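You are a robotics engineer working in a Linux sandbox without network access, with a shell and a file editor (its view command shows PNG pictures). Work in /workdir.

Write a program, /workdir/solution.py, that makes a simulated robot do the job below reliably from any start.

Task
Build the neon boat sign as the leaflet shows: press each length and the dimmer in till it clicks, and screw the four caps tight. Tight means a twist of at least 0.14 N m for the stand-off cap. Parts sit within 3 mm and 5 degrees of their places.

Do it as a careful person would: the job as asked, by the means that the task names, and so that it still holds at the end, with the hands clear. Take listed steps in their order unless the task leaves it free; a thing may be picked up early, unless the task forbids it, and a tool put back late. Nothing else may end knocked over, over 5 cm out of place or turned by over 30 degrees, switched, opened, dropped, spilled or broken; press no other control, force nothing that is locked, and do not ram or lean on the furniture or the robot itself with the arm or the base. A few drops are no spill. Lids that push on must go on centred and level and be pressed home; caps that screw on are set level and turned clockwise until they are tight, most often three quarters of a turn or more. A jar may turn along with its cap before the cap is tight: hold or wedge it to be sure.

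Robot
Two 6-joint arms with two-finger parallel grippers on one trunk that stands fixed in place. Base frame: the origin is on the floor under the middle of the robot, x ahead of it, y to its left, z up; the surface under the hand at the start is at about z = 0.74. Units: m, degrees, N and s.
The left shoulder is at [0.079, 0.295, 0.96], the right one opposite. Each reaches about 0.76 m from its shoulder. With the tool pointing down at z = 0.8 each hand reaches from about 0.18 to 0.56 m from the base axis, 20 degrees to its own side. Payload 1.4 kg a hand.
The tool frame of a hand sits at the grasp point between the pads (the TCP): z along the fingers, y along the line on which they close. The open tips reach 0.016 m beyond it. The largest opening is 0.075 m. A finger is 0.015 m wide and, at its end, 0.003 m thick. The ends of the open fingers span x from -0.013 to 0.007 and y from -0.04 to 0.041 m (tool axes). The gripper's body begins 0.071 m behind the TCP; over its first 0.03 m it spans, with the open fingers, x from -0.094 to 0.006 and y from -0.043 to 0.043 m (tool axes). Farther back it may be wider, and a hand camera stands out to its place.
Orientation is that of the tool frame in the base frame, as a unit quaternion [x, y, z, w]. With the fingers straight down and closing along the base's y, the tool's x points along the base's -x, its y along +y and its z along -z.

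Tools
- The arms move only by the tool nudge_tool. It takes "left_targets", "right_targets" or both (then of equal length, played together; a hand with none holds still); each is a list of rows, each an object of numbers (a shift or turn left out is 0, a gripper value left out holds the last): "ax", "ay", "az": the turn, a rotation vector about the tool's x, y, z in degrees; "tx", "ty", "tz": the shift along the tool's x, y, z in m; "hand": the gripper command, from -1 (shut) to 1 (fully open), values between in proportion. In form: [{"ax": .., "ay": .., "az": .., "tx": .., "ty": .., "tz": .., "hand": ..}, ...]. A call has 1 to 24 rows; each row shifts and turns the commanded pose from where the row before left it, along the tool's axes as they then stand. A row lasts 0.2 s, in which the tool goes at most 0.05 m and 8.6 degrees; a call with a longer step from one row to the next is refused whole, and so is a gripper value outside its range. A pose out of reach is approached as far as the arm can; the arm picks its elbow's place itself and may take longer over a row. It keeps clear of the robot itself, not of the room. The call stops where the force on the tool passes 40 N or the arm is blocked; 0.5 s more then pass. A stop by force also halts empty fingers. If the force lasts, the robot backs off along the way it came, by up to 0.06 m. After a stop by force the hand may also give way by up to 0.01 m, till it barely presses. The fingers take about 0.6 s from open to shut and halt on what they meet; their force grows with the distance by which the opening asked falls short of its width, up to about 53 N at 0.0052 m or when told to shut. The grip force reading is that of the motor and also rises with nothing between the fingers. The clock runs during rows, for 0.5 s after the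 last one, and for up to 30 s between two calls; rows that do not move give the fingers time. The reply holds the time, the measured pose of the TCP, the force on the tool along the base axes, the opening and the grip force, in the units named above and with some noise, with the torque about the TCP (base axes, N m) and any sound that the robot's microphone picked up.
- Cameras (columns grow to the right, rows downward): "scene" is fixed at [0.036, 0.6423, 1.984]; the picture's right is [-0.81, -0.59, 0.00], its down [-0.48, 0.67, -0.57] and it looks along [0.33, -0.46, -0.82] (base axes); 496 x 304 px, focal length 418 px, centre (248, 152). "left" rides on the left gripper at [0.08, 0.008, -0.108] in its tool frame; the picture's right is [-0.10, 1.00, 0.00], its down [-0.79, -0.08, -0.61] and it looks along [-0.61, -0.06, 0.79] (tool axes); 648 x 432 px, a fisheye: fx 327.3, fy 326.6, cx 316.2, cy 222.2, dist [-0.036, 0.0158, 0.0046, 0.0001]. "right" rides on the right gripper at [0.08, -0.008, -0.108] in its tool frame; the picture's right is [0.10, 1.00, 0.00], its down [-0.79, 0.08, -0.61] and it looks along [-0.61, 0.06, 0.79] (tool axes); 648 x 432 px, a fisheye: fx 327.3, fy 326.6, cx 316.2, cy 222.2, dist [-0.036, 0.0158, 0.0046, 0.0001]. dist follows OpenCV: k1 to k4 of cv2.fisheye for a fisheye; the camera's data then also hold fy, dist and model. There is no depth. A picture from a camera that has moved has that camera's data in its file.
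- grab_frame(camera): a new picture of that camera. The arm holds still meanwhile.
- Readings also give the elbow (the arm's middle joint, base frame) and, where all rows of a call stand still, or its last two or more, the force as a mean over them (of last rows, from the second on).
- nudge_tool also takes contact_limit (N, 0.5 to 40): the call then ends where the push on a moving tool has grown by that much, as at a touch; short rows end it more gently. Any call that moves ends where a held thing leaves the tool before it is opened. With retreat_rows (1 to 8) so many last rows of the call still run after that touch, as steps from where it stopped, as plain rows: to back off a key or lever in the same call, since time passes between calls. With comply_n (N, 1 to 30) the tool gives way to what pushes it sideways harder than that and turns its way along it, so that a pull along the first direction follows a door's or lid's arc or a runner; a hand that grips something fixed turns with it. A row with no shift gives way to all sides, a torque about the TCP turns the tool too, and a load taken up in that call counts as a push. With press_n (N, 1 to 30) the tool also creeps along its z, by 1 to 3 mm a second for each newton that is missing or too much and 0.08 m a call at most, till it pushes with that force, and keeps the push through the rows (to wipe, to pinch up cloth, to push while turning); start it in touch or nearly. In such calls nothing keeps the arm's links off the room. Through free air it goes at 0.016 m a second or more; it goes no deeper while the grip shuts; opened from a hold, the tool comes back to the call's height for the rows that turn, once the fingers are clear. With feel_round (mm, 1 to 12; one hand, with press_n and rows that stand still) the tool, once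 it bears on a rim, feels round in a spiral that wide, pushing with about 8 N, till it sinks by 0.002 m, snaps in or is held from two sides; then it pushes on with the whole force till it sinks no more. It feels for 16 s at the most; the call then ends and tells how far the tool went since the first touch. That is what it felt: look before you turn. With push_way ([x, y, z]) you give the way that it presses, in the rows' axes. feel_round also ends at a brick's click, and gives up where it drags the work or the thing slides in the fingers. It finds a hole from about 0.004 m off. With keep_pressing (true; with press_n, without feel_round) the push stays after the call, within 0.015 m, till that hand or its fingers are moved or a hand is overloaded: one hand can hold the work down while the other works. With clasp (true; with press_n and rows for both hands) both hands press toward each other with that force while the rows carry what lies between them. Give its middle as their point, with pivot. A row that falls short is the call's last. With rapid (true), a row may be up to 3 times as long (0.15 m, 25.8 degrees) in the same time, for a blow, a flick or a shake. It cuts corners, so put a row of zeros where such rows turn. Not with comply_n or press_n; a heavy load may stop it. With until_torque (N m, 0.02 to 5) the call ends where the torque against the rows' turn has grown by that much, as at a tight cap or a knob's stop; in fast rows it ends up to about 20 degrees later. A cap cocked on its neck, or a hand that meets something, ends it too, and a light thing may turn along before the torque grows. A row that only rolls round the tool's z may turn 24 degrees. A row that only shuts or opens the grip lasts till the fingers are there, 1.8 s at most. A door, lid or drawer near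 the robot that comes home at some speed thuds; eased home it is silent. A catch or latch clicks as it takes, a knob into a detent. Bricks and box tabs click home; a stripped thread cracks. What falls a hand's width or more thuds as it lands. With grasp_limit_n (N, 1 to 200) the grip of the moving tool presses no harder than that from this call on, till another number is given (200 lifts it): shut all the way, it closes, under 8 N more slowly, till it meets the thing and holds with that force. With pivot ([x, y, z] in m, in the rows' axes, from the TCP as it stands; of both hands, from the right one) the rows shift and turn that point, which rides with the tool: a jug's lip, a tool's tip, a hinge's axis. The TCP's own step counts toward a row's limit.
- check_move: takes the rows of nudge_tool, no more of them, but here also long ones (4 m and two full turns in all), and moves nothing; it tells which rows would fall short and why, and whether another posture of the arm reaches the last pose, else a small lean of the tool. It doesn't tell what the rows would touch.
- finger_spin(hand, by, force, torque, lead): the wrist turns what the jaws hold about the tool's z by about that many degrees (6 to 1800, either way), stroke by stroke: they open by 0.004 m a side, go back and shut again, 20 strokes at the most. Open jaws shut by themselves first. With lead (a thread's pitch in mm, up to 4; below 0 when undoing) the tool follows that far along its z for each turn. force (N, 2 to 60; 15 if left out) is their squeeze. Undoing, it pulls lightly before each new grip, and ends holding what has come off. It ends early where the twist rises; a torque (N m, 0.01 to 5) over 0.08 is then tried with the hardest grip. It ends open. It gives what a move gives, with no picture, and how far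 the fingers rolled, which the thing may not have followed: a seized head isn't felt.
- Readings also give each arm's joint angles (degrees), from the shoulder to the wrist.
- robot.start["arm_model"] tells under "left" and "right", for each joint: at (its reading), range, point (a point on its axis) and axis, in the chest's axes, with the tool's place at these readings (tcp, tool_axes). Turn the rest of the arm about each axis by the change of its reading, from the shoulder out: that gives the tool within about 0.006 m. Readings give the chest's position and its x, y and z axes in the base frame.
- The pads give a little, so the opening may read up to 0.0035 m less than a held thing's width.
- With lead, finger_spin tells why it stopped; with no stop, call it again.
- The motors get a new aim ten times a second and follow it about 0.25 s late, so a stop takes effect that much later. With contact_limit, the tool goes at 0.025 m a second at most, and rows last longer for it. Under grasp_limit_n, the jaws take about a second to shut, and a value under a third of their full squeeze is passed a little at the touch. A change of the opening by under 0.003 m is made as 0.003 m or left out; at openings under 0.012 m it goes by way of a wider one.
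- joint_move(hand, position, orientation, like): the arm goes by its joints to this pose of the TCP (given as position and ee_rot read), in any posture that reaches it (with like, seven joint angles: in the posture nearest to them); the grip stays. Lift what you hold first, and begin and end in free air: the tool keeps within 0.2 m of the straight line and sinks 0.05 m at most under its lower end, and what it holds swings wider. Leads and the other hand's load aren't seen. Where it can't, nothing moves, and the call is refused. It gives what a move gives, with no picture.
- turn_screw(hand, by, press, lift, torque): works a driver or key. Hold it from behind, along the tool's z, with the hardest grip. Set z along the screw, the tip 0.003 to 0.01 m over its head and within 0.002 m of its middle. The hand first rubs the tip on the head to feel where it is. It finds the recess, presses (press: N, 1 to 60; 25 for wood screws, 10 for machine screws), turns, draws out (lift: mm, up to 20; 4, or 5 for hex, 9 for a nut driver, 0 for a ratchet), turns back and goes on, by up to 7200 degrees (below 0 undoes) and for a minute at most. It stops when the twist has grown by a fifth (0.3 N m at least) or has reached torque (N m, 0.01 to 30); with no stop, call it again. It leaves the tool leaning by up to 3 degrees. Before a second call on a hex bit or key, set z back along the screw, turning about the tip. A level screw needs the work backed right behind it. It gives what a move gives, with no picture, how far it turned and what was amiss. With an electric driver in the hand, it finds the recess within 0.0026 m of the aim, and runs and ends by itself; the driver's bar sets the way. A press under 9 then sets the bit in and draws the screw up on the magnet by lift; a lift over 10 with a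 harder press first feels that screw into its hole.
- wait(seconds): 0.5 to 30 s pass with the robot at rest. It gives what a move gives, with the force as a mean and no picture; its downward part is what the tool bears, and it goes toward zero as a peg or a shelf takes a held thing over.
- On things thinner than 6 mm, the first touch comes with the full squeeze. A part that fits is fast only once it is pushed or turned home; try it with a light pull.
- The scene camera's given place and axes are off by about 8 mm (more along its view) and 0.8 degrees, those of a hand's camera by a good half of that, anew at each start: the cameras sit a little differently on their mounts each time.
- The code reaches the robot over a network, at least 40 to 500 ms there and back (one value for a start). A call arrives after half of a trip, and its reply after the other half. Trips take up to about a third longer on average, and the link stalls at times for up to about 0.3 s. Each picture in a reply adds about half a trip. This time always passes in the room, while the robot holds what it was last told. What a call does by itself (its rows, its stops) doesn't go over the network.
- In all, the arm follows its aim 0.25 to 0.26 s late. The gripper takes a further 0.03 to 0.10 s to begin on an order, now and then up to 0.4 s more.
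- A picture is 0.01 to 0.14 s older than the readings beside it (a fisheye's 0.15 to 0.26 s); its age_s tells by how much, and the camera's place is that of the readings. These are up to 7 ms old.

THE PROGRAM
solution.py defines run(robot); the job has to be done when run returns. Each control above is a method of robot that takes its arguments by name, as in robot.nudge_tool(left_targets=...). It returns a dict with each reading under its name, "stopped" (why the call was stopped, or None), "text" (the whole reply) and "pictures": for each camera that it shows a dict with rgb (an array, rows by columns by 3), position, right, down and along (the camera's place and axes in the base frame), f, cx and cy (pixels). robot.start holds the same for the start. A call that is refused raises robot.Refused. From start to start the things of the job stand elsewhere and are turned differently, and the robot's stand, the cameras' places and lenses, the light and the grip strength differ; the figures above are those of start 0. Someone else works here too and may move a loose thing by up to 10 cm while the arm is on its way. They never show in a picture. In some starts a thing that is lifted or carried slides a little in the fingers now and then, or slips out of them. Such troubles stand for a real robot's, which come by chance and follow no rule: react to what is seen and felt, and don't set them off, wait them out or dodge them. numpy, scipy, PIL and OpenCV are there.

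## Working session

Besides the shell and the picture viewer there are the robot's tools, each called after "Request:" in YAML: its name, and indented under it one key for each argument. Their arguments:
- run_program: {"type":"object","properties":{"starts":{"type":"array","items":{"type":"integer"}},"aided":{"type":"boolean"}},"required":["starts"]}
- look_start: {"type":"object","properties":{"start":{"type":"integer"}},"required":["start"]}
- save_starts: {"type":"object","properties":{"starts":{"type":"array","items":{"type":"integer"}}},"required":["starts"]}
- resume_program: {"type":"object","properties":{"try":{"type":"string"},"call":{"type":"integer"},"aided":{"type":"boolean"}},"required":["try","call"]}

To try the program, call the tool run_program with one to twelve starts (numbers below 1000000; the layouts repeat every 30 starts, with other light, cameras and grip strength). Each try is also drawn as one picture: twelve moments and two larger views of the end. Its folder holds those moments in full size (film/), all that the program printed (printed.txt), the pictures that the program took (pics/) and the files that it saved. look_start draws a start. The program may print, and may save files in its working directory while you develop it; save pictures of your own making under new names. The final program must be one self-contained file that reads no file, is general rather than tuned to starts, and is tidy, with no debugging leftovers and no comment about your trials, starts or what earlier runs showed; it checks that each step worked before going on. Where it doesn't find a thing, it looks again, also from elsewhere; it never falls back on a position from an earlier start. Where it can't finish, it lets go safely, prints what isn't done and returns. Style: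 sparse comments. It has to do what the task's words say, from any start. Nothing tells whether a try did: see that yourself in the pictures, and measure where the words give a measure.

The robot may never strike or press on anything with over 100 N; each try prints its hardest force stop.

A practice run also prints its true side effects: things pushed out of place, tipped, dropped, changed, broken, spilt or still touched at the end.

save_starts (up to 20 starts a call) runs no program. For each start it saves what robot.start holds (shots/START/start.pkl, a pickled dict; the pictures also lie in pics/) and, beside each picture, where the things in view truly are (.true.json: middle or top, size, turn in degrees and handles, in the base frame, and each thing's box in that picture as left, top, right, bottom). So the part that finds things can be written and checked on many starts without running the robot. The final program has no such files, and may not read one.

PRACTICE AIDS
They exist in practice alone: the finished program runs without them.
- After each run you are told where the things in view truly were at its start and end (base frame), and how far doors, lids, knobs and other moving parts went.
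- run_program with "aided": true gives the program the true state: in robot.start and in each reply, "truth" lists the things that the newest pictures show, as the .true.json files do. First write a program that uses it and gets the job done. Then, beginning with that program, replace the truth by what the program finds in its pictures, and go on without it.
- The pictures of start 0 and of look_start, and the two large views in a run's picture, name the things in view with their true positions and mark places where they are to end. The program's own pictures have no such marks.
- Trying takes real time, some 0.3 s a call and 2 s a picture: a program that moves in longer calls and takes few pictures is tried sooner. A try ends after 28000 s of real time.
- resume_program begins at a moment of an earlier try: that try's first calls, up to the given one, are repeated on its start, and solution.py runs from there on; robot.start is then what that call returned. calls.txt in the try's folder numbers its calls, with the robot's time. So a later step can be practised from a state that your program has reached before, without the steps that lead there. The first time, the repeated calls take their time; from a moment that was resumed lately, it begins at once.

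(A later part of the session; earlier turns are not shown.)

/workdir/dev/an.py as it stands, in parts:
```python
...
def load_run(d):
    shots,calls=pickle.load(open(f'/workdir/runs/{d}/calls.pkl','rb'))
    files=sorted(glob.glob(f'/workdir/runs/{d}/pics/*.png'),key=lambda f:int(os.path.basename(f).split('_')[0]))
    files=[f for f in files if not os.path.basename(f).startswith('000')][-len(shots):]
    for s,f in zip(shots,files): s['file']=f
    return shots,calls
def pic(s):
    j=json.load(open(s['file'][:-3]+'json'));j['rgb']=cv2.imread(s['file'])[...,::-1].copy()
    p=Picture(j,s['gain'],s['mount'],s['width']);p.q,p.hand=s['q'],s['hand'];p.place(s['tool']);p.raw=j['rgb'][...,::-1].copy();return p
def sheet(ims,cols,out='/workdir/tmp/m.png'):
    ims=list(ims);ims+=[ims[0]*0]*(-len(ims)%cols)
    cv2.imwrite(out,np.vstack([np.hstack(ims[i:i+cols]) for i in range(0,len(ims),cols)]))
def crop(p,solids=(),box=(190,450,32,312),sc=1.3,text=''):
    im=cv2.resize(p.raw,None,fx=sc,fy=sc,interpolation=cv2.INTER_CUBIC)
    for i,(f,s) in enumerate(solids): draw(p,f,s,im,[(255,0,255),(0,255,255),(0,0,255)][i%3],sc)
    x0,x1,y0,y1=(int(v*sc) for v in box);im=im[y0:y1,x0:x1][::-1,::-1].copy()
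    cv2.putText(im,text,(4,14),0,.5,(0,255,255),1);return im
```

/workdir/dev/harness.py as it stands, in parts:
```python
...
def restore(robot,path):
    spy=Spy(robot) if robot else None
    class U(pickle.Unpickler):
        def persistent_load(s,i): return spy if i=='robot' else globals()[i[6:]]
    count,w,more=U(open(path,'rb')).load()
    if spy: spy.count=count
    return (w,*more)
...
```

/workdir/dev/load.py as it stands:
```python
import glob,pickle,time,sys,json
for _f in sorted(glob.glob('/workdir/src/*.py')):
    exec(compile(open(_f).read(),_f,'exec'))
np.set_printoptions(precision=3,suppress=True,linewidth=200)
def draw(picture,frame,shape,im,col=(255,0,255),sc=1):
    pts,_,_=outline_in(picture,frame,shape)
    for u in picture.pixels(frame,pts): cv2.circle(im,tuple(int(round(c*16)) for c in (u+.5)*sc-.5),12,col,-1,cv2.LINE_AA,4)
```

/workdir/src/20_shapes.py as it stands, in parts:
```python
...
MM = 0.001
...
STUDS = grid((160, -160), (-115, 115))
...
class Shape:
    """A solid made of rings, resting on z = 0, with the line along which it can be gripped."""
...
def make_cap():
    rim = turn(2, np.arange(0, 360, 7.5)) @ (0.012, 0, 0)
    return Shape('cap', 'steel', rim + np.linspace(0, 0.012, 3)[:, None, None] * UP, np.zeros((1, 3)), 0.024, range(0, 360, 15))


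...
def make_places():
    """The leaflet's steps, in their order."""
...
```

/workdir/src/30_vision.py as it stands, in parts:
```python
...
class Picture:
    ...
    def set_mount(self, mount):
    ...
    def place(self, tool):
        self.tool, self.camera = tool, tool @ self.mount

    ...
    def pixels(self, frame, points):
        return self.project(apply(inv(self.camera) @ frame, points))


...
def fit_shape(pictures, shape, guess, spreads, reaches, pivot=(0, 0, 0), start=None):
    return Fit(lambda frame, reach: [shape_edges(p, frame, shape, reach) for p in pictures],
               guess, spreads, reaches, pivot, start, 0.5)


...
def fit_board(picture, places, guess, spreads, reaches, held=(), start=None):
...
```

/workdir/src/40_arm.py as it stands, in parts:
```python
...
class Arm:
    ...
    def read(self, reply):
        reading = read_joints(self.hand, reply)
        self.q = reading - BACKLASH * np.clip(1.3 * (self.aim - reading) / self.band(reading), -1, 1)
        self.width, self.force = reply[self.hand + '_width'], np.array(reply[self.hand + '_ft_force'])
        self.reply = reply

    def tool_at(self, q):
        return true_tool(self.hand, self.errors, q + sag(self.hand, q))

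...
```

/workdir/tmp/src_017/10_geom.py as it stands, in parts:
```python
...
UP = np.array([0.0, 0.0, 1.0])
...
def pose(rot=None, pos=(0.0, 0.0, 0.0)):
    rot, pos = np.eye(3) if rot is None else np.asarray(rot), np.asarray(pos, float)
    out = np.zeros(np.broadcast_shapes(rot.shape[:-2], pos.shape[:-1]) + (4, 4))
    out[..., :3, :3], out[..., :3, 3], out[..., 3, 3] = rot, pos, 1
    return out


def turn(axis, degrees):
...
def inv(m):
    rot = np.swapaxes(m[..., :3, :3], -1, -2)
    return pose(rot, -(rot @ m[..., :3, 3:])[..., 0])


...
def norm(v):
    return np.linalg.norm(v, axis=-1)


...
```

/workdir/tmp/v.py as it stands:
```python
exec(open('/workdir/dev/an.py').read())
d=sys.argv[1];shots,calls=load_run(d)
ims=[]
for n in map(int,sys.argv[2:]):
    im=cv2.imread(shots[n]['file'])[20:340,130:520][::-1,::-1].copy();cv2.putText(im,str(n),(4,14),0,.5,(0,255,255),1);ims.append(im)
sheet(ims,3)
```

```bash
cd /workdir; cat dev/an.py; sed -n 260,440p src/30_vision.py; awk '/^MOVE cap left/{n++} n>=1 && n<=3' runs/018_start4/log.txt | grep -E "MOVE|hold|close|spot|grip miss" | awk '/MOVE/{c=0} {c++; if(c<8) print}' | cut -c1-150
```

```text
exec(open('/workdir/dev/load.py').read())
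import os
_src=open('/workdir/dev/harness.py').read().replace("open('log.txt','w')","sys.stdout");exec(_src)
def load_run(d):
    shots,calls=pickle.load(open(f'/workdir/runs/{d}/calls.pkl','rb'))
    files=sorted(glob.glob(f'/workdir/runs/{d}/pics/*.png'),key=lambda f:int(os.path.basename(f).split('_')[0]))
    files=[f for f in files if not os.path.basename(f).startswith('000')][-len(shots):]
    for s,f in zip(shots,files): s['file']=f
    return shots,calls
def pic(s):
    j=json.load(open(s['file'][:-3]+'json'));j['rgb']=cv2.imread(s['file'])[...,::-1].copy()
    p=Picture(j,s['gain'],s['mount'],s['width']);p.q,p.hand=s['q'],s['hand'];p.place(s['tool']);p.raw=j['rgb'][...,::-1].copy();return p
def sheet(ims,cols,out='/workdir/tmp/m.png'):
    ims=list(ims);ims+=[ims[0]*0]*(-len(ims)%cols)
    cv2.imwrite(out,np.vstack([np.hstack(ims[i:i+cols]) for i in range(0,len(ims),cols)]))
def crop(p,solids=(),box=(190,450,32,312),sc=1.3,text=''):
    im=cv2.resize(p.raw,None,fx=sc,fy=sc,interpolation=cv2.INTER_CUBIC)
    for i,(f,s) in enumerate(solids): draw(p,f,s,im,[(255,0,255),(0,255,255),(0,0,255)][i%3],sc)
    x0,x1,y0,y1=(int(v*sc) for v in box);im=im[y0:y1,x0:x1][::-1,::-1].copy()
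    cv2.putText(im,text,(4,14),0,.5,(0,255,255),1);return im

def align_board(picture, places, guess):
    """Slides, turns and scales the pattern of lines and parts till it lies on the picture."""
    step, half = 0.002, np.array([0.28, 0.24])
    at = picture.pixels(guess, plane_points(half, step))
    light = cv2.morphologyEx(sample(picture.hsv[..., 2], at), cv2.MORPH_TOPHAT, disc(5))
    image = cv2.GaussianBlur(np.minimum(light, 30) * sample(picture.clear, at), (0, 0), 1.3)
    points = np.concatenate([apply(p.seat, p.shape.line[::2]) for p in places])
    scales, yaws = grid(np.arange(0.88, 1.13, 0.04), np.arange(-6, 7, 2)).T
    scores, cells = best_match(image, half / step + grid(*[np.arange(-24, 25, 2)] * 2),
                               spun(points, yaws) * scales[:, None, None] / step, np.ones(len(points)))
    best, eye = scores.argmax(), apply(inv(guess), picture.camera[:3, 3])
    return guess @ pose(turn(2, yaws[best]), eye + (np.r_[cells[best] * step - half, 0] - eye) / scales[best])


def find_board_near(picture, places, guesses):
    fits = [fit_board(picture, places, align_board(picture, places, g), (0.03,) * 3 + (5,) * 3, (10, 8, 6, 4, 3, 3))
            for g in guesses]
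    best = max(fits, key=lambda f: f.count)
    return best if best.count > 90 and best.share > 0.6 else None


def search_board(picture, places):
    """Looks for the board anywhere on the table; gives its fit or None."""
    step, half, middle = 0.012, np.array([0.48, 0.66]), flat_pose(0.45, 0, BOARD_Z, 0)
    at = picture.pixels(middle, plane_points(half, step))
    dark = ((picture.hsv[..., 2] < 85) & (picture.mask('table') + picture.mask('floor') == 0)).astype(np.float32)
    image = sample(cv2.blur((dark - picture.mask('table')) * picture.clear, (7, 7)), at)
    points, yaws = plane_points((0.21, 0.165), 0.03).reshape(-1, 3), np.arange(0, 180, 5)
    outside = (abs(points[:, :2]) - BOARD_HALF).max(1)
    scores, cells = best_match(image, grid(np.arange(20, 61), np.arange(20, 91)), spun(points, yaws) / step,
                               -np.sign(outside.round(3)))
    crosswise = abs((yaws - yaws[scores.argmax()]) % 180 - 90) < 45
    for best in (scores.argmax(), np.where(crosswise, scores, -np.inf).argmax()):
        fit = find_board_near(picture, places, [middle @ flat_pose(*cells[best] * step - half, 0, yaws[best] + about)
                                                for about in (0, 180)])
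        if fit:
            return fit
    return None


# ---------------------------------------------------------------- seeing the parts

TABLE = flat_pose(0.5, 0, TABLE_Z, 0)
TABLE_HALF, CELL = (0.42, 0.84), 0.003
STRAY_Z = BOARD_Z + 0.007
WIDE = (16, 10, 6, 4, 3)


class Thing:
    """A loose part: from how far away it was seen, and the places that it has been found not to fit."""

    def __init__(self, shape, frame, distance=0.6, misfits=()):
        self.shape, self.pose, self.distance = shape, settled(frame), distance
        self.foot_known, self.misfits = False, list(misfits)


def is_raised(frame):
    return frame[2, 3] > TABLE_Z + 0.012


def settled(frame):
    return frame if is_raised(frame) else flat_pose(*frame[:2, 3], TABLE_Z, yaw_of(frame))


@functools.cache
def pattern(shape):
    """Points on a part (weight 1) and around it (negative), from the middle of its line, for a number of yaws."""
    points = plane_points((shape.radius + 0.012,) * 2, 0.002).reshape(-1, 3)
    away = norm(points[:, None] - shape.line).min(1) - shape.width / 2
    if shape.width > 0.025:
        away = np.maximum(away, abs(points[:, 0]) - shape.line[-1, 0])
    inside, around = points[away < -0.001][::5], points[abs(away - 0.009) < 0.002][::5]
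    anchor = shape.line[len(shape.line) // 2]
    yaws = np.arange(0, 1 if len(shape.line) == 1 else 360 // len(shape.turns), 7.5)
    return (yaws, spun(anchor[None], yaws)[:, 0], spun(np.r_[inside, around] - anchor, yaws) / CELL,
            np.r_[np.ones(len(inside)), np.full(len(around), -0.5)])


def fit_resting(picture, shape, guess, reaches=(8, 5, 3, 3)):
    """Fits a loose part in each way that it may rest: on its foot, or, if straight, on either side."""
    shape, height = shape.upright, 0.001 + 0.007 * norm(guess[:3, 3] - picture.camera[:3, 3])
    spreads = (0.02, 0.02, 0.006, 8, 8, 20) if is_raised(guess) else (0.02, 0.02, height, 0.3, 0.3, 20)
    ways = [(shape, guess)]
    if shape.on_side:
        ways += [(shape.on_side, guess @ pose(turn(2, half))) for half in (0, 180)]
    return [(s, fit_shape([picture], s, g, spreads, reaches)) for s, g in ways]


def likeliest(ways):
    return min(ways, key=lambda way: way[1].misfit)


def shows_crease(picture, shape, frame):
    """Whether a length on its side has the sharp edge of its foot where this pose puts it."""
    to_camera, edge = inv(picture.camera) @ frame, shape.line[1:-1] + (0, 0.0075, 0.012)
    across = unit(np.cross(inv(to_camera)[:3, 3] - edge, (1, 0, 0)))
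    light = np.median(sample(picture.rgb.sum(-1), profiles(picture, to_camera, edge, across, 3)[0]), 0)
    log('  crease %.2f'%np.log(light[:-6] / light[6:]).max()) #dbg
    return (light[:-6] / light[6:]).max() > 1.25


def top_view(picture, height):
    """Where the cells of the table top lie in the picture, and which of them it shows well."""
    points = apply(shifted(TABLE, height * UP), plane_points(TABLE_HALF, CELL))
    at = picture.pixels(np.eye(4), points)
    rays = picture.camera[:3, 3] - points
    distance = norm(rays)
    return at, sample(picture.clear, at) * (distance < 0.6) * (rays[..., 2] > 0.4 * distance)


def tint(shape):
    return 'grey' if shape.colour in ('white', 'steel') else shape.colour


def find_parts(picture, shapes, skip, level=TABLE_Z):
    """The parts that the picture shows whole at this level, outside the cells to be skipped."""
    at, clear = top_view(picture, level - TABLE_Z + 0.008)
    things = []
    for colour in sorted({tint(s) for s in shapes}):
        kinds = [s for s in shapes if tint(s) == colour]
        member = sample(picture.mask(colour), at) * clear * ~skip
        table = sample(picture.mask('table') if level == TABLE_Z else 1 - picture.mask(colour), at) * clear
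        image = np.float32(member - table)
        blobs = cv2.morphologyEx(np.uint8(member > 0.5), cv2.MORPH_OPEN, np.ones((2, 2), np.uint8))
        count, labels, boxes, _ = cv2.connectedComponentsWithStats(blobs)
        for label in range(1, count):
            x, y, w, h, area = boxes[label]
            if area > 1500 or table[max(y - 3, 0):y + h + 3, max(x - 3, 0):x + w + 3].sum() < 2 * (w + h):
                continue
            blob = cv2.dilate(np.uint8(labels[y:y + h, x:x + w] == label), disc(1))
            cells = np.argwhere(blob)[:, ::-1] + (x, y)
            for _ in range(3):
                thing = (image[cells[:, 1], cells[:, 0]] > 0.5).sum() > 20 and match_blob(picture, kinds, image, cells, level)
                if not thing:
                    break
                things.append(thing)
                line = apply(inv(TABLE) @ thing.pose, thing.shape.line)[:, :2]
                cells = cells[norm(cells[:, None] * CELL - TABLE_HALF - line).min(1) > thing.shape.width / 2 + 0.012]
    return things


def match_blob(picture, kinds, image, cells, level):
    """Explains a blob, or a piece of it, by the kind of part that fits best."""
    matches = []
    for shape in kinds:
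        yaws, anchors, points, weights = pattern(shape)
        scores, at = best_match(image, cells[::1 + len(cells) // 150], points, weights)
        best = scores.argmax()
        if scores[best] > 0.55 * abs(weights).sum():
            x, y = TABLE[:2, 3] + at[best] * CELL - TABLE_HALF - anchors[best]
            matches.append((scores[best], shape, flat_pose(x, y, level, yaws[best])))
    for _, shape, guess in sorted(matches, key=lambda m: -m[0])[:2]:
        shape, fit = likeliest(fit_resting(picture, shape, guess))
        if abs(fit.pose[2, 3] - level) < (0.016 if is_raised(guess) else 0.009) and is_whole(picture, shape, fit.pose):
            return Thing(shape, fit.pose, norm(fit.pose[:3, 3] - picture.camera[:3, 3]))
    return None


def is_whole(picture, shape, frame):
    """Whether the part's outline shows all round; on the open table, at both its ends too."""
    _, _, offset, _, found, _, _ = shape_edges(picture, frame, shape, 3)
    good, end = found & (abs(offset) < 1.5), outline_in(picture, frame, shape)[2]
    if is_raised(frame):
        return good.mean() > 0.6
    return good.mean() > (0.87 if shape.name == 'cap' else 0.7) and all(good[end == e].sum() >= 0.55 * (end == e).sum() for e in (1, 2))


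def coverage(picture, shape, frame):
    """Along a part at this pose: how many points the picture shows, and how many of them in the part's colour."""
    points = shape.rings[-1] * (0.6, 0.6, 1) if shape.name == 'cap' else shape.line + 0.013 * UP
    at = picture.pixels(frame, points[None])
    clear = sample(picture.clear, at) > 0.9
    return np.array([clear.sum(), (sample(picture.mask(tint(shape)), at)[clear] > 0.5).sum()])
MOVE cap left cost 0.7 seat None from [0.31 0.07 0.74] to [-0.16  0.12] hold [-3.68  4.09 19.19] tilt 33 t 270.7 call 162
  spot 54 cap 39 0.81 sd 3.0 [ 0.82 -0.34 -0.54 -0.05 -0.02  0.  ]
  close 32 0.67 [-1.14  0.6  -0.12 -0.05 -0.05  0.  ] open 0.045 z -0.7
  grip miss [ 0.91 -1.28 -0.9  -0.82  0.25 -0.07]
  hold 56 w 24.0 31 0.84 0.84 doubt 110 109 [-0.5  -0.05 -0.07 -0.36  0.09 -0.02]
  hold 57 w 24.0 17 0.45 0.43 doubt 338 330 [-0.42  0.04 -0.46 -0.35  0.36 -0.01]
  hold 58 w 24.0 16 0.44 0.46 doubt 333 313 [-0.32  0.03 -0.18  0.24 -0.01 -0.01]
MOVE cap left cost 0.7 seat None from [0.56 0.26 0.74] to [-0.16  0.12] hold [-5.38 -1.14 19.19] tilt 33 t 350.6 call 221
  spot 71 cap 42 0.88 sd 2.9 [-0.02 -1.66  0.02  0.01 -0.04  0.  ]
  close 34 0.71 [-1.59 -0.06 -1.11  0.   -0.07  0.  ] open 0.045 z -1.1
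  grip miss [ 0.98 -0.31  1.04 -0.19  0.   -0.15]
  hold 73 w 24.0 35 1.00 1.00 doubt 9 7 [-0.05 -0.33 -0.56  0.05 -0.6   0.01]
  hold 74 w 24.0 12 0.36 0.48 doubt 340 249 [-0.31  0.09 -0.28 -0.34  0.08 -0.02]
  hold 75 w 24.0 12 0.39 0.43 doubt 289 261 [-0.09 -0.35 -0.29  0.2  -0.03  0.25]
MOVE cap left cost 1.0 seat None from [0.54 0.19 0.74] to [-0.16  0.12] hold [-3.68 -4.09 19.19] tilt 33 t 420.5 call 276
  spot 88 cap 40 0.83 sd 3.0 [ 2.66 -2.01 -0.46  0.01 -0.03  0.  ]
  close 34 0.71 [-1.03 -1.33 -0.47  0.05 -0.06  0.  ] open 0.045 z -0.9
  grip miss [-1.01 -0.36  0.63  2.1   0.01  0.24]
  hold 90 w 23.6 32 0.97 0.97 doubt 36 31 [0.44 0.22 0.53 0.52 0.21 0.02]
  hold 91 w 23.6 15 0.48 0.48 doubt 266 267 [ 0.41  0.12  0.87 -0.19  0.14  0.02]
  hold 92 w 23.6 14 0.45 0.48 doubt 278 261 [0.45 0.24 0.94 0.11 0.06 0.01]
```

```bash
cd /workdir; cat > tmp/vc.py <<'E'
exec(open('/workdir/dev/an.py').read())
d=sys.argv[1];shots,calls=load_run(d);cap=make_cap();ims=[]
for n in map(int,sys.argv[2:]):
    s=shots[n];p=pic(s);g=s['tool']@inv(s['grasp']) if 'grasp' in s else None
    c=p.pixels(g,np.array([[0,0,.004]]))[0].astype(int)
    for solids in ([],[(g,cap)]):
        ims.append(crop(p,solids,(c[0]-50,c[0]+50,c[1]-45,c[1]+35),3,str(n)))
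sheet(ims,4)
E
python3 tmp/vc.py 018_start4 56 57 59 60 73 74 76 77
```

```text
(no output)
```

View /workdir/tmp/m.png

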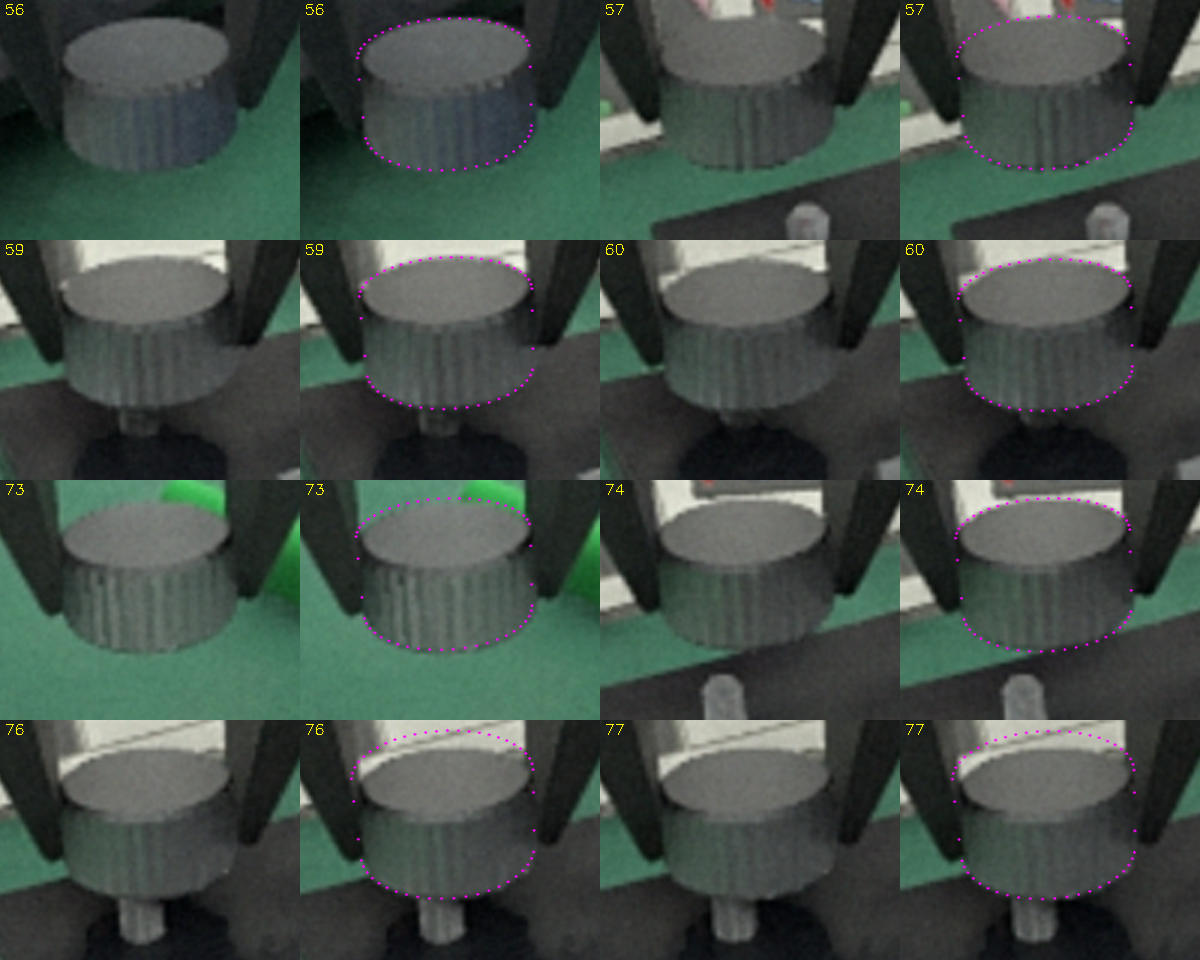

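```bash
cd /workdir; cat > tmp/vs.py <<'E'
exec(open('/workdir/dev/an.py').read())
cap=make_cap();ims=[]
rim=turn(2,np.arange(0,360,20))@(0.003,0,0)
stud=Shape('stud','steel',rim+np.linspace(-.002,.008,5)[:,None,None]*UP,np.zeros((1,3)),.006)
for a in sys.argv[1:]:
  d,*ns=a.split(',');shots,calls=load_run(d)
  for n in map(int,ns):
    s=shots[n];p=pic(s);g=s['tool']@inv(s['grasp']);places=make_places()
    for pl,st in zip(places,s['states']): pl.state=st
    f=fit_board(p,places,s['board'],(0.004,0.004,0.003,1,1,1),(8,5,3,3),[(g,cap)])
    pl=min(places[-4:],key=lambda pl:norm((f.pose@pl.seat-g)[:3,3]));seat=f.pose@pl.seat
    c=p.pixels(seat,np.array([[0,0,.004]]))[0].astype(int);sc=5
    x0,y0=c[0]-30,c[1]-24
    im=cv2.resize(p.raw[y0:y0+48,x0:x0+60],None,fx=sc,fy=sc,interpolation=cv2.INTER_CUBIC)
    im=np.uint8(255*(im/255.)**.7)
    for ring in (stud.rings[0],stud.rings[-1]):
        for q in p.pixels(seat,ring): cv2.circle(im,tuple(np.rint((q-(x0,y0)+.5)*sc-.5).astype(int)),1,(255,0,255),-1)
    im=im[::-1,::-1].copy();cv2.putText(im,'%s %d n%d'%(d[-2:],n,f.count),(4,14),0,.5,(0,255,255),1);ims.append(im)
sheet(ims,4)
E
grep -E "^  board|^MOVE cap|^  off" runs/018_start6/log.txt | awk '/MOVE/{c=0} {c++; if(c<4) print}' | cut -c1-110 | tail -14;  grep -E "^  board|^MOVE cap|^  off" runs/018_start3/log.txt | awk '/MOVE/{c=0} {c++; if(c<4) print}' | cut -c1-110 | tail -7; grep -E "^  board|^MOVE cap|^  off" runs/018_start0/log.txt | awk '/MOVE/{c=0} {c++; if(c<4) print}' | cut -c1-110 | tail -3
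```

```text
MOVE cap right cost 4.1 carry [ 0.27 -0.14] from [ 0.58 -0.23  0.74] to [-0.16  0.12] hold [-2.03 -0.91 19.4 ]
MOVE cap left cost 0.9 seat None from [ 0.4  -0.21  0.74] to [-0.16  0.12] hold [-5.31  3.86 18.51] tilt 41 t 
  board 52 83 0.75 [ 0.16 -0.35  0.14 -0.03 -0.15 -0.1 ] sd [1.06 0.77 0.55]
  board 53 80 0.68 [ 0.48  0.33  0.09  0.03 -0.12  0.03] sd [1.11 0.81 0.52]
MOVE cap left cost 0.6 seat None from [0.63 0.21 0.74] to [-0.16  0.12] hold [-5.38 -1.14 19.19] tilt 33 t 289
  board 69 99 0.85 [ 0.83  0.25 -0.18 -0.05 -0.2  -0.21] sd [1.   0.79 0.68]
  board 70 95 0.86 [-0.28  0.51  0.07  0.02 -0.07  0.06] sd [1.11 0.86 0.72]
MOVE cap left cost 1.5 seat None from [0.65 0.24 0.74] to [-0.16  0.12] hold [-5.38  1.14 19.19] tilt 33 t 358
  board 86 84 0.85 [ 1.06  0.2  -0.17 -0.02 -0.15 -0.17] sd [0.94 0.88 0.72]
  board 87 84 0.85 [-0.18  0.29 -0.39 -0.01  0.04 -0.04] sd [1.   0.86 0.7 ]
MOVE cap left cost 0.6 seat None from [0.44 0.24 0.74] to [-0.16  0.12] hold [-2.73 -3.03 19.56] tilt 24 t 429
  board 103 91 0.93 [ 0.4  -0.11 -0.06 -0.07 -0.18 -0.17] sd [0.92 0.79 0.87]
  board 104 84 0.91 [-0.01  0.39 -0.11 -0.01 -0.02  0.  ] sd [0.92 0.82 0.87]
MOVE cap right cost 0.3 seat None from [ 0.57 -0.48  0.74] to [-0.16  0.12] hold [-4.08  0.   19.56] tilt 24 t
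MOVE cap right cost 0.3 seat None from [ 0.52 -0.58  0.74] to [-0.16  0.12] hold [-2.73  3.03 19.56] tilt 24 t
  board 48 36 0.97 [ 0.73 -0.16 -0.07 -0.18 -0.08  0.06] sd [0.57 0.93 0.45]
  board 49 40 0.95 [-0.37  0.01  0.19 -0.   -0.11 -0.08] sd [0.46 0.74 0.34]
MOVE cap right cost 0.3 seat None from [ 0.51 -0.65  0.74] to [-0.16 -0.12] hold [-3.3   2.4  19.56] tilt 24 t
  board 65 123 0.88 [-0.17 -0.2   0.11  0.16 -0.02  0.01] sd [0.38 0.33 0.47]
  board 66 119 0.84 [ 0.74  0.06  0.19 -0.02 -0.08 -0.11] sd [0.34 0.32 0.46]
MOVE cap left cost 1.6 seat None from [ 0.31 -0.22  0.74] to [-0.16  0.12] hold [ 2.75  4.76 19.19] tilt 33 t 
  board 55 87 0.82 [ 0.66  1.01 -0.02 -0.12 -0.11 -0.1 ] sd [1.12 0.92 0.76]
  board 56 90 0.80 [ 1.28 -0.09  0.11  0.15 -0.09 -0.15] sd [1.06 0.87 0.76]
```

```bash
cd /workdir; python3 tmp/vs.py 018_start6,52,69,86,103 018_start3,48,65 018_start0,55 018_start4,57,74,91,59,76
```

```text
(no output)
```

View /workdir/tmp/m.png

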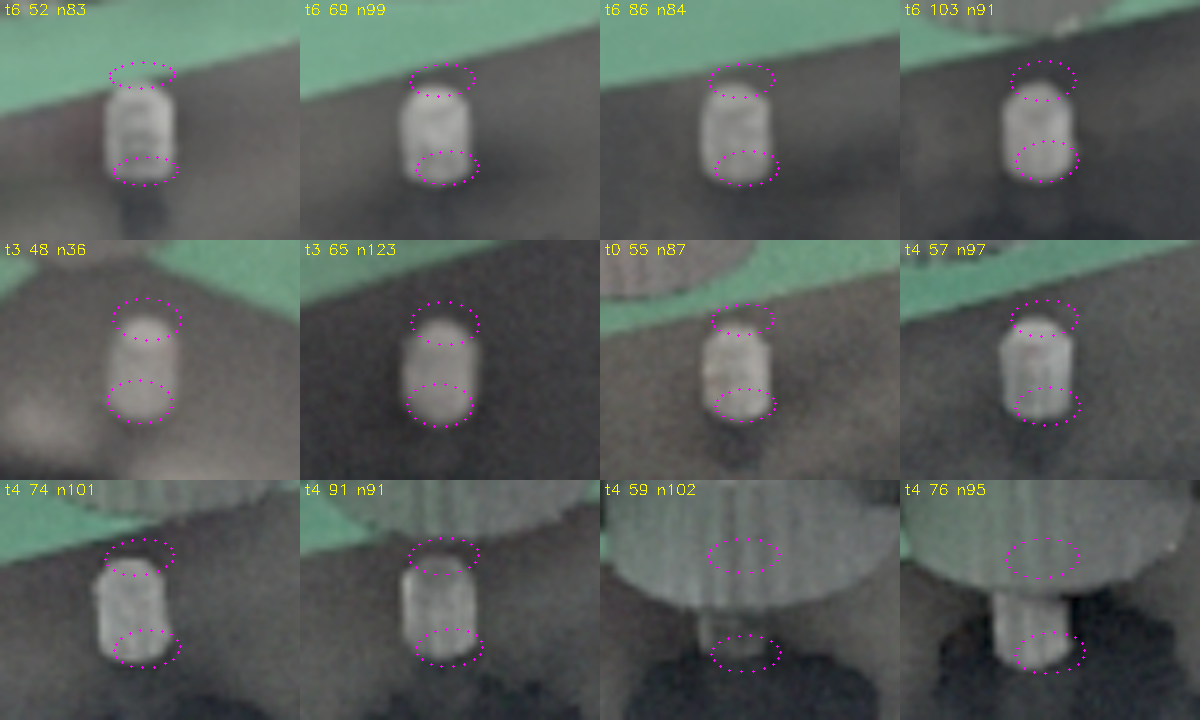

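```bash
cd /workdir; cat > tmp/s1.py <<'E'
exec(open('/workdir/dev/an.py').read())
def make_stud(r=3.2,h=9,c=1.2):
    rim=turn(2,np.arange(0,360,30))@(MM,0,0)
    s=Shape('stud','steel',np.array([rim*a+b*MM*UP for a,b in((r,0),(r,(h-c)/3),(r,(h-c)*2/3),(r,h-c),(r-c,h))]),np.zeros((1,3)),.006);s.core=s.core[:0];return s
stud=make_stud();res={}
for d in('018_start0','018_start3','018_start4','018_start6','018_start9'):
    shots,calls=load_run(d);job,=restore(None,f'/workdir/runs/{d}/ck_survey.pkl');places=make_places()
    for n in [*range(6,12),*range(18,24)]:
        p=pic(shots[n]);p.set_mount(job.arms[p.hand].mount);p.place(job.arms[p.hand].tool_at(p.q))
        f=fit_board(p,places,job.bench.board,(.01,)*3+(2,)*3,(8,5,3,3))
        if f.count<120: continue
        for i,xy in enumerate(STUDS):
            g=f.pose@pose(None,(*xy*MM,0));dist=norm(g[:3,3]-p.camera[:3,3])
            e=fit_shape([p],stud,g,(.003,.003,.00001,.001,.001,.001),(4,3,3))
            if e.count>=12 and e.share>.7 and dist<.27: res.setdefault(i,[]).append([*(inv(g)@e.pose)[:2,3]*1000,e.swell,e.share,dist*1000])
for i,r in sorted(res.items()): print(STUDS[i],len(r),np.median(r,0),np.std(r,0))
E
OMP_NUM_THREADS=1 python3 tmp/s1.py; grep -hE "^  spot [0-9]+ cap|^  close|TROUBLE the cap|^MOVE cap" runs/018_start[0346]/log.txt | awk '/MOVE/{m=1;next} /spot/{printf "\n%s",substr($0,1,50);next} /close/&&m{printf " | %s",substr($0,1,40);next} /TROUBLE/{printf " T:%s",$4 $5}' | cut -c1-130
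```

```text
[ 160 -115] 14 [  0.01   0.01  -0.12   1.   247.12] [ 0.25  0.22  0.14  0.   16.78]
[160 115] 9 [  0.05   0.22  -0.3    1.   213.92] [ 0.27  0.17  0.16  0.   17.32]
[-160 -115] 15 [ -0.51   0.12  -0.14   1.   224.3 ] [ 0.24  0.11  0.11  0.   18.68]
[-160  115] 2 [ -0.32   0.08  -0.45   0.92 258.41] [ 0.24  0.01  0.07  0.08 10.04]

  spot 40 cap 43 0.90 sd 3.2 [ 0.85 -1.02 -0.69  0 |   close 33 0.69 [ 1.53  0.35 -0.09 -0.05
  spot 42 cap 47 0.98 sd 3.3 [ 3.46 16.44  0.32 -0 T:hasmoved
  spot 43 cap 43 0.90 sd 3.2 [ 2.89  0.73  0.47 -0 |   close 39 0.81 [-1.65  0.03 -0.25 -0.01
  spot 45 cap 44 0.92 sd 3.4 [11.21  4.93  0.29  0 T:hasmoved
  spot 46 cap 39 0.81 sd 1.5 [ 0.51  0.53  0.45  0 |   close 32 0.67 [-0.65 -0.53 -0.26  0.04
  spot 50 cap 48 1.00 sd 3.3 [-3.37 -1.02 -0.44 -0 |   close 19 0.42 [ 0.73  0.39 -0.12 -0.01 T:hasmoved
  spot 52 cap 40 0.83 sd 3.1 [ 7.02  1.95 -0.08 -0 |   close 30 0.62 [-1.37 -1.82 -0.36 -0.01 T:isnot |   close 22 1.00 [-0.51 -0.
  spot 44 cap 33 0.69 sd 2.3 [ 0.04  0.38  0.29 -0 T:doesnot
  spot 45 cap 36 0.75 sd 2.3 [-0.13  0.17  0.18 -0 |   close 32 0.67 [ 0.19 -0.79 -0.22 -0.03
  spot 62 cap 34 0.71 sd 2.2 [-1.26  0.34  0.46 -0 |   close 29 0.60 [-0.53  0.29  0.16  0.   |   close 22 1.00 [-0.13 -1.19  0.48
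  spot 50 cap 44 0.92 sd 0.9 [-0.4  -0.49  0.64  0 |   close 34 0.71 [-0.15 -0.05  0.3   0.02
  spot 54 cap 39 0.81 sd 3.0 [ 0.82 -0.34 -0.54 -0 |   close 32 0.67 [-1.14  0.6  -0.12 -0.05 T:doesnot
  spot 71 cap 42 0.88 sd 2.9 [-0.02 -1.66  0.02  0 |   close 34 0.71 [-1.59 -0.06 -1.11  0.   T:doesnot
  spot 88 cap 40 0.83 sd 3.0 [ 2.66 -2.01 -0.46  0 |   close 34 0.71 [-1.03 -1.33 -0.47  0.05 T:doesnot
  spot 105 cap 33 0.69 sd 3.0 [ 1.94  3.94 -0.65 - T:doesnot
  spot 106 cap 37 0.77 sd 1.6 [ 0.77  0.38  0.06   |   close 30 0.62 [ 0.37 -0.66  0.08  0.05
  spot 110 cap 31 0.65 sd 2.9 [ 1.3   2.   -0.8  - T:doesnot
  spot 111 cap 44 0.92 sd 0.9 [ 0.68 -0.15  0.79   |   close 36 0.75 [-0.81  0.15  0.36  0.  
  spot 116 cap 32 0.67 sd 2.8 [ 4.22  0.35 -1.04 - T:doesnot |   close 31 1.00 [ 1.42  0.03 -0.06  0.01 |   close 50 1.00 [-0.56  
  spot 48 cap 33 0.69 sd 1.6 [ 0.02 -0.04 -0.04  0 T:doesnot
  spot 49 cap 45 0.94 sd 3.9 [-1.04  0.16 -0.01 -0 |   close 24 0.62 [-0.3   0.2  -0.63  0.01 T:doesnot
  spot 66 cap 45 0.94 sd 3.1 [-0.15 -0.27 -0.09 -0 |   close 37 0.77 [-0.53  1.54 -0.24  0.03 T:doesnot
  spot 83 cap 42 0.88 sd 3.0 [-0.49  1.63  0.61  0 |   close 30 0.62 [-0.21  0.1  -0.27 -0.04 T:doesnot
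  spot 100 cap 48 1.00 sd 2.4 [ 3.09 -2.19  0.22   |   close 32 0.67 [-0.52  0.04  0.1   0.05
```

```bash
cd /workdir; python3 tmp/v.py 018_start0 40 41 42 44 50 51; sed -n '/^MOVE cap/,/spot 46/p' runs/018_start0/log.txt | grep -v checkpoint| cut -c1-150 | head -24
```

```text
MOVE cap right cost 10.2 carry [ 0.32 -0.14] from [ 0.67 -0.12  0.74] to [-0.16  0.12] hold [-6.62 -4.71 23.45] tilt 38 t 195.6 call 105
  ways [21.5]
  spot 40 cap 43 0.90 sd 3.2 [ 0.85 -1.02 -0.69  0.   -0.01  0.  ]
  close 33 0.69 [ 1.53  0.35 -0.09 -0.05  0.02  0.  ] open 0.033 z -0.8
  grip miss [-0.46  0.24  0.89 -2.11  0.04 -0.53]
  #112 nudge_tool: stopped in row 2 (right hand): the held thing left the tool; the commanded pose is now the measured one
TROUBLE the fingers have missed the cap 
MOVE cap right cost 11.8 carry [ 0.32 -0.14] from [ 0.67 -0.12  0.74] to [-0.16  0.12] hold [-6.62 -4.71 23.45] tilt 38 t 219.4 call 117
  ways [7.5]
  spot 42 cap 47 0.98 sd 3.3 [ 3.46 16.44  0.32 -0.02 -0.   -0.  ]
TROUBLE the cap has moved 
MOVE cap right cost 12.7 carry [ 0.32 -0.19] from [ 0.67 -0.11  0.74] to [-0.16  0.12] hold [-7.46 -3.23 23.45] tilt 38 t 222.0 call 119
  ways [21.1]
  spot 43 cap 43 0.90 sd 3.2 [ 2.89  0.73  0.47 -0.04 -0.01  0.  ]
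  close 39 0.81 [-1.65  0.03 -0.25 -0.01 -0.07  0.  ] open 0.033 z 0.2
  grip miss [ 0.97 -0.52  2.2  -1.41 -1.63 -1.28]
TROUBLE the fingers have missed the cap 
MOVE cap right cost 13.1 carry [ 0.32 -0.19] from [ 0.67 -0.11  0.74] to [-0.16  0.12] hold [-7.97 -1.61 23.45] tilt 38 t 242.4 call 131
  ways [19.6]
  spot 45 cap 44 0.92 sd 3.4 [11.21  4.93  0.29  0.   -0.05 -0.  ]
TROUBLE the cap has moved 
MOVE cap right cost 4.5 carry [ 0.32 -0.22] from [ 0.58 -0.28  0.74] to [-0.16  0.12] hold [-2.03 -0.91 19.4 ] tilt 12 t 245.0 call 133
  ways [38.5]
  spot 46 cap 39 0.81 sd 1.5 [ 0.51  0.53  0.45  0.01 -0.01  0.  ]
```

View /workdir/tmp/m.png

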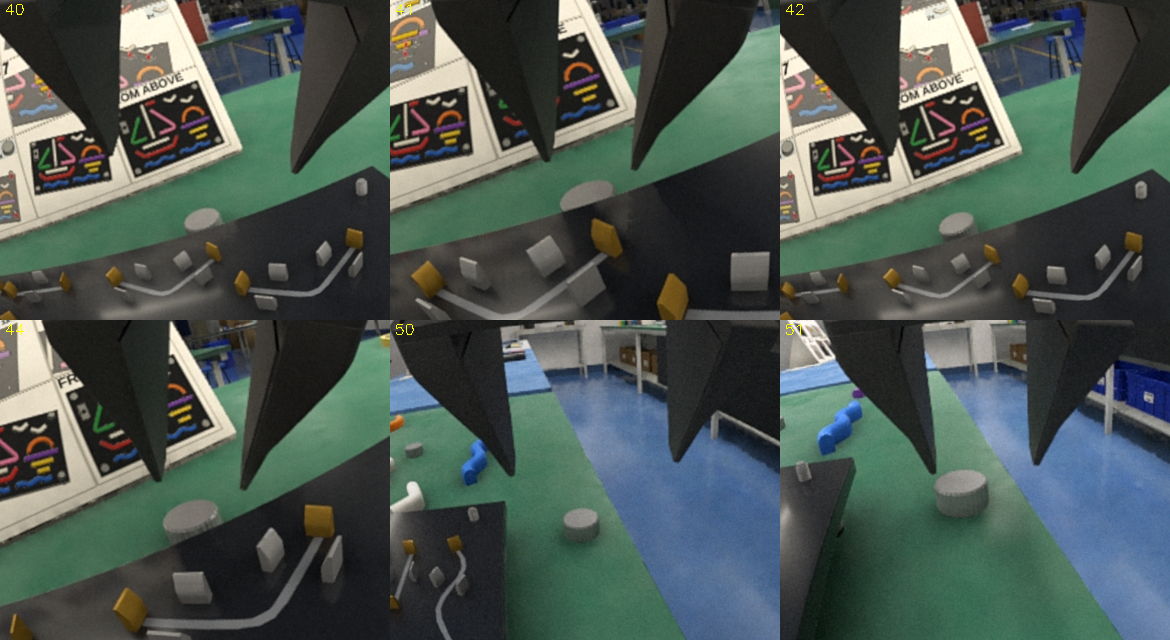

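```bash
cd /workdir; cat dev/truth.py; ls shots/0 shots/0/pics; cat dev/mock.py | head -120
```

```text
import json,numpy as np
def things(s):
    out={}
    for c in ('scene','left','right'):
        for t in json.load(open(f'/workdir/shots/{s}/pics/000_{c}.true.json'))['things']:
            out[(t['name'],tuple(t['centre']))]=t
    return list(out.values())
shots/0:
pics
start.pkl

shots/0/pics:
000_left.json
000_left.png
000_left.true.json
000_right.json
000_right.png
000_right.true.json
000_scene.json
000_scene.png
000_scene.true.json
# crude stand-in for the robot: play-operator joints, flat-shaded pictures, height-only contact.  usage: mock.py START [troubles]
import os,sys,time as _t
exec(open('/workdir/dev/plantest.py').read().split("if __name__")[0])
RGB=dict(red=(200,40,40),orange=(240,140,30),yellow=(235,220,60),green=(40,200,60),blue=(30,110,230),purple=(140,60,200),pink=(240,130,190),white=(230,230,230),grey=(130,130,132),steel=(150,150,152))
class Mock:
    class Refused(Exception): pass
    def __init__(s,start,trouble=0):
        s.start=pickle.load(open(f'/workdir/shots/{start%40}/start.pkl','rb'));s.t=0;s.rng=np.random.default_rng(start);s.trouble=trouble
        b,_=setup(start%40);s.board=b.board;s.things=b.things;s.places=b.places
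        s.q={h:read_joints(h,s.start) for h in SIDE};s.aim={h:v.copy() for h,v in s.q.items()};s.w={h:.075 for h in SIDE};s.F={h:np.zeros(3) for h in SIDE}
        s.err={h:ERROR_MEAN+ERROR_SPREAD*s.rng.normal(size=18)*.6 for h in SIDE};s.held={};s.text='';s.fixed=[];s.rays={};s.stopped=None;s.turned={}
        s.tex=np.full((1080,1440,3),45,np.uint8)
        for p in s.places[:14]: cv2.polylines(s.tex,[np.int32((apply(p.seat,p.shape.line)[:,:2]+BOARD_HALF)*4000*16)],False,(150,150,150),11,cv2.LINE_AA,4)
    def tool(s,h,q=None):
        q=s.q[h] if q is None else q;return true_tool(h,s.err[h],q+sag(h,q))
    def reply(s):
        r=dict(time_s=s.t,stopped=s.stopped,text=s.text,pictures={});s.text='';s.stopped=None
        for h,q in s.q.items():
            q=q+BACKLASH*np.clip(s.aim[h]-q,-1,1);side=SIDE[h];r[h+'_joint angles']=[-side*q[0],q[1],0,q[2]+90,q[3],side*q[4]+90,-side*q[5]]
            r[h+'_position']=forward(h,q)[:3,3];r[h+'_width']=s.w[h];r[h+'_ft_force']=s.F[h];r[h+'_moment']=[0,0,0];r[h+'_grip_force']=0
        return r
    def seat_of(s,t,frame):
        for p in s.places:
            if p.shape is t.shape:
                for a in p.shape.turns if t.shape.name!='cap' else [yaw_of(inv(s.board@p.seat)@frame)]:
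                    f=s.board@p.seat@pose(turn(2,a))
                    if norm((apply(frame,t.shape.line)-apply(f,t.shape.line))[:,:2]).max()<.0028: return f
    def floor(s,pts): return np.where((abs(apply(inv(s.board),pts)[:,:2])-BOARD_HALF).max(1)<0,BOARD_Z,TABLE_Z)
    def gap(s,h,q):
        T=s.tool(h,q);pts=apply(T,fingers(s.w[h])[::3]);g=(pts[:,2]-s.floor(pts)).min();s.on=None
        for t in s.things:
            if t is s.held.get(h,[0])[0]:
                f=T@s.held[h][1];pts=apply(f,t.shape.points[::3]);fl=s.floor(pts);seat=s.seat_of(t,f)
                if fl.max()>.75 and seat is not None: e=apply(f,t.shape.line)[:,2].mean()-BOARD_Z-.003
                else: e=(pts[:,2]-fl-.0085*(fl>.75)).min()
                if e<g: g=e;s.on=(t,seat)
            elif s.w[h]<.004 and t.shape is not t.shape.upright:
                tip=apply(inv(t.pose)@T,(0,0,.016))
                if abs(tip[0])<t.shape.line[-1,0] and .012<tip[1]<.025 and tip[2]<.011: t.shape=t.shape.upright;t.pose=t.pose@pose(None,(0,.012,0))
            elif s.w[h]<.004 and t.pose[2,3]>.76:
                tip=apply(T,(0,0,.016))
                if norm((apply(t.pose,t.shape.line)-tip)[:,:2]).min()<.006: g=tip[2]-t.pose[2,3]-.015;s.on=(t,s.seat_of(t,t.pose))
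        return g
    def go(s,h,aim):
        assert np.isfinite(aim).all(),'row out of reach'
        lag=(aim+s.aim[h])/2;s.aim[h]=aim;b=np.array([.5,.1+.15*abs(weight_torque(h,s.q[h])[1]),1.15,1.15,1.1,.85])+s.rng.normal(size=6)*.05;q=np.clip(s.q[h],lag-BIAS-b,lag-BIAS+b);s.F[h]=np.zeros(3)
        if not getattr(s,'free',0) and s.tool(h,q)[2,3]<.9 and s.gap(h,q)<-1e-5 and s.gap(h,q)<s.gap(h,s.q[h]):
            J=jacobian(h,s.q[h])[:3];tau=(s.q[h]-q)*STIFFNESS;s.F[h]=np.linalg.lstsq(J.T,tau,rcond=None)[0];F=s.F[h];lo,hi=s.q[h],q
            for _ in range(6):
                mid=(lo+hi)/2
                if s.gap(h,mid)<0: hi=mid
                else: lo=mid
            q=lo;s.gap(h,hi)
            if s.on and s.on[1] is not None and F[2]>20 and s.on[0] not in s.fixed and s.on[0].shape.name!='cap': s.fixed.append(s.on[0]);s.text+='heard: snap'
        s.q[h]=q
        if h in s.held:
            t=s.held[h][0];t.pose=s.tool(h)@s.held[h][1]
            if t.pose[2,3]>.8 and s.rng.random()<.004*s.trouble: print('  [slips out]',t.shape.name,s.t);s.drop(h);s.w[h]=0
            elif t.pose[2,3]>.8 and s.rng.random()<.01*s.trouble: print('  [slides]',t.shape.name,s.t);s.held[h]=(t,twist(np.array([.003,0,.002,0,.1,0])*s.rng.normal(size=6))@s.held[h][1])
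    def drop(s,h):
        t=s.held.pop(h)[0];seat=s.seat_of(t,t.pose)
        if seat is not None and t.pose[2,3]<BOARD_Z+.011: t.pose=seat;return
        f=t.pose@(np.eye(4) if t.shape is t.shape.upright else pose(turn(0,90),(0,.0075,.006)));up=t.shape.upright;z=s.floor(f[None,:3,3])[0];z+=.0085*(z>.75)
        if f[2,2]>.75 or not up.on_side: t.shape=up;t.pose=flat_pose(*f[:2,3],z,yaw_of(f))
        else: t.shape=up.on_side;t.pose=flat_pose(*apply(f,(0,0,.0075))[:2],z,yaw_of(f)+180*(f[2,1]<0))
    def hand(s,h,v):
        w=.0375*(v+1)
        if h in s.held:
            if w>s.held[h][0].shape.width: s.drop(h);s.w[h]=w
            return
        T=s.tool(h)
        for t in s.things:
            p=apply(inv(T)@t.pose,t.shape.line+.007*UP);near=(abs(p[:,0])<.012)&(abs(p[:,1])<s.w[h]/2-t.shape.width/2+.002)&(p[:,2]<.0225)&(p[:,2]>-.005)
            if w<t.shape.width and near.any() and t not in s.fixed:
                s.held[h]=(t,shifted(inv(T)@t.pose,(0,-p[near,1].mean(),0)));s.w[h]=t.shape.width-.0003;return
        s.w[h]=w
    def nudge_tool(s,**k):
        for h in SIDE:
            rows=k.get(h+'_targets',[]);assert len(rows)<=24
            for r in rows:
                x=np.r_[[r.get(a,0) for a in('tx','ty','tz')],np.radians([r.get(a,0) for a in('ax','ay','az')])];assert np.isfinite(x).all() and norm(x[:3])<.05
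                if 'hand' in r: s.hand(h,r['hand'])
                s.free='until_torque' in k or any(v[0].shape.name=='cap' and id(v[0]) in s.turned for v in s.held.values())
                s.go(h,inverse(h,forward(h,s.aim[h])@twist(x)));s.t+=.2
                if 'until_torque' in k and h in s.held:
                    i=id(s.held[h][0]);s.turned[i]=s.turned.get(i,0)+np.degrees(norm(x[3:]))
                    if s.turned[i]>970: s.stopped='the torque grew by the amount asked';s.aim[h]=s.q[h].copy();break
            if rows: s.go(h,s.aim[h])
            for t in s.things:
                if s.trouble and t.pose[2,3]<.745 and not s.held and norm(t.pose[:3,3]-s.tool(h)[:3,3])<.12 and s.rng.random()<.02*s.trouble:
                    f=shifted(t.pose,np.r_[s.rng.uniform(-.07,.07,2),0]);L=apply(f,t.shape.line)
                    if s.floor(apply(f,t.shape.points*(1.3,2,1))).max()<.75 and all(o is t or norm(apply(o.pose,o.shape.line)[:,None]-L).min()>.03 for o in s.things): t.pose=f;print('  [moved]',t.shape.name,s.t)
        s.t+=.8;return s.reply()
    def joint_move(s,hand,position,orientation,like=None):
        s.aim[hand]=inverse(hand,pose(Rotation.from_quat(orientation).as_matrix(),position));s.go(hand,s.aim[hand]);s.t+=2;return s.reply()
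    def grab_frame(s,camera):
        shot=dict(s.start['pictures'][camera]);P=Picture(shot,np.ones(3),MOUNT[camera],0);P.place(s.tool(camera))
        if camera not in s.rays:
            d=(grid(np.arange(432),np.arange(648))[:,::-1]-P.centre)/P.focal;r=norm(d);a=np.linspace(0,1.5,500);a=np.interp(r,a*np.polyval([*P.dist[::-1],1],a*a),a)
            s.rays[camera]=np.float32(np.c_[d*(np.sin(a)/np.maximum(r,1e-9))[:,None],np.cos(a)]).reshape(432,648,3)
        M=inv(s.board)@P.camera;R=s.rays[camera]@np.float32(M[:3,:3].T);k=M[2,3]/np.maximum(-R[...,2],1e-3);at=(M[:2,3]+R[...,:2]*k[...,None]+BOARD_HALF)*4000
        im=cv2.remap(s.tex,*np.float32(at).transpose(2,0,1),cv2.INTER_LINEAR,borderValue=tuple(TABLE_RGB));im=cv2.resize(im,None,fx=2,fy=2)
        def fill(px,c):
            if abs(px).max()<1e4: cv2.fillConvexPoly(im,cv2.convexHull(np.int32((px*2+.5)*16)),c,8,4)
        for t in sorted(s.things,key=lambda t:t.pose[2,3]):
            if apply(inv(P.camera),t.pose[:3,3])[2]>.02:
                r=P.pixels(t.pose,t.shape.rings)
                for pair in zip(r,r[1:]): fill(np.concatenate(pair),(115,118,116) if t.shape.name=='cap' else RGB[t.shape.colour])
                if t.shape.name=='cap': fill(r[-1],RGB['steel'])
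        for c,side in zip(FINGER_CORNERS,(SIDE[camera],-SIDE[camera])):
            c=finger(np.r_[c,[(-.05,.01,-.06)]],side,s.w[camera])
            for idx in ([0,1,2,5,4],[2,3,6,5]): fill(P.pixels(P.tool,c[idx]),(25,25,28))
        shot['rgb']=cv2.resize(im,None,fx=.5,fy=.5,interpolation=cv2.INTER_AREA);s.t+=.4;s.n=getattr(s,'n',0)+1
        if os.environ.get('PICS'): cv2.imwrite('mock%03d.png'%(s.n-1),shot['rgb'][...,::-1])
        r=s.reply();r['pictures']={camera:shot};return r
if __name__=='__main__':
    os.makedirs('/workdir/tmp/m'+sys.argv[1],exist_ok=True);os.chdir('/workdir/tmp/m'+sys.argv[1]);m=Mock(int(sys.argv[1]),float(sys.argv[2]) if sys.argv[2:] else 0)
    import types;sol=types.ModuleType('sol');sys.modules['sol']=sol;exec(compile(open('/workdir/solution.py').read(),'/workdir/solution.py','exec'),sol.__dict__)
    t0=_t.time();sol.run(m);print('t %.0f cpu %.0f fixed %d'%(m.t,_t.time()-t0,len(m.fixed)))
```

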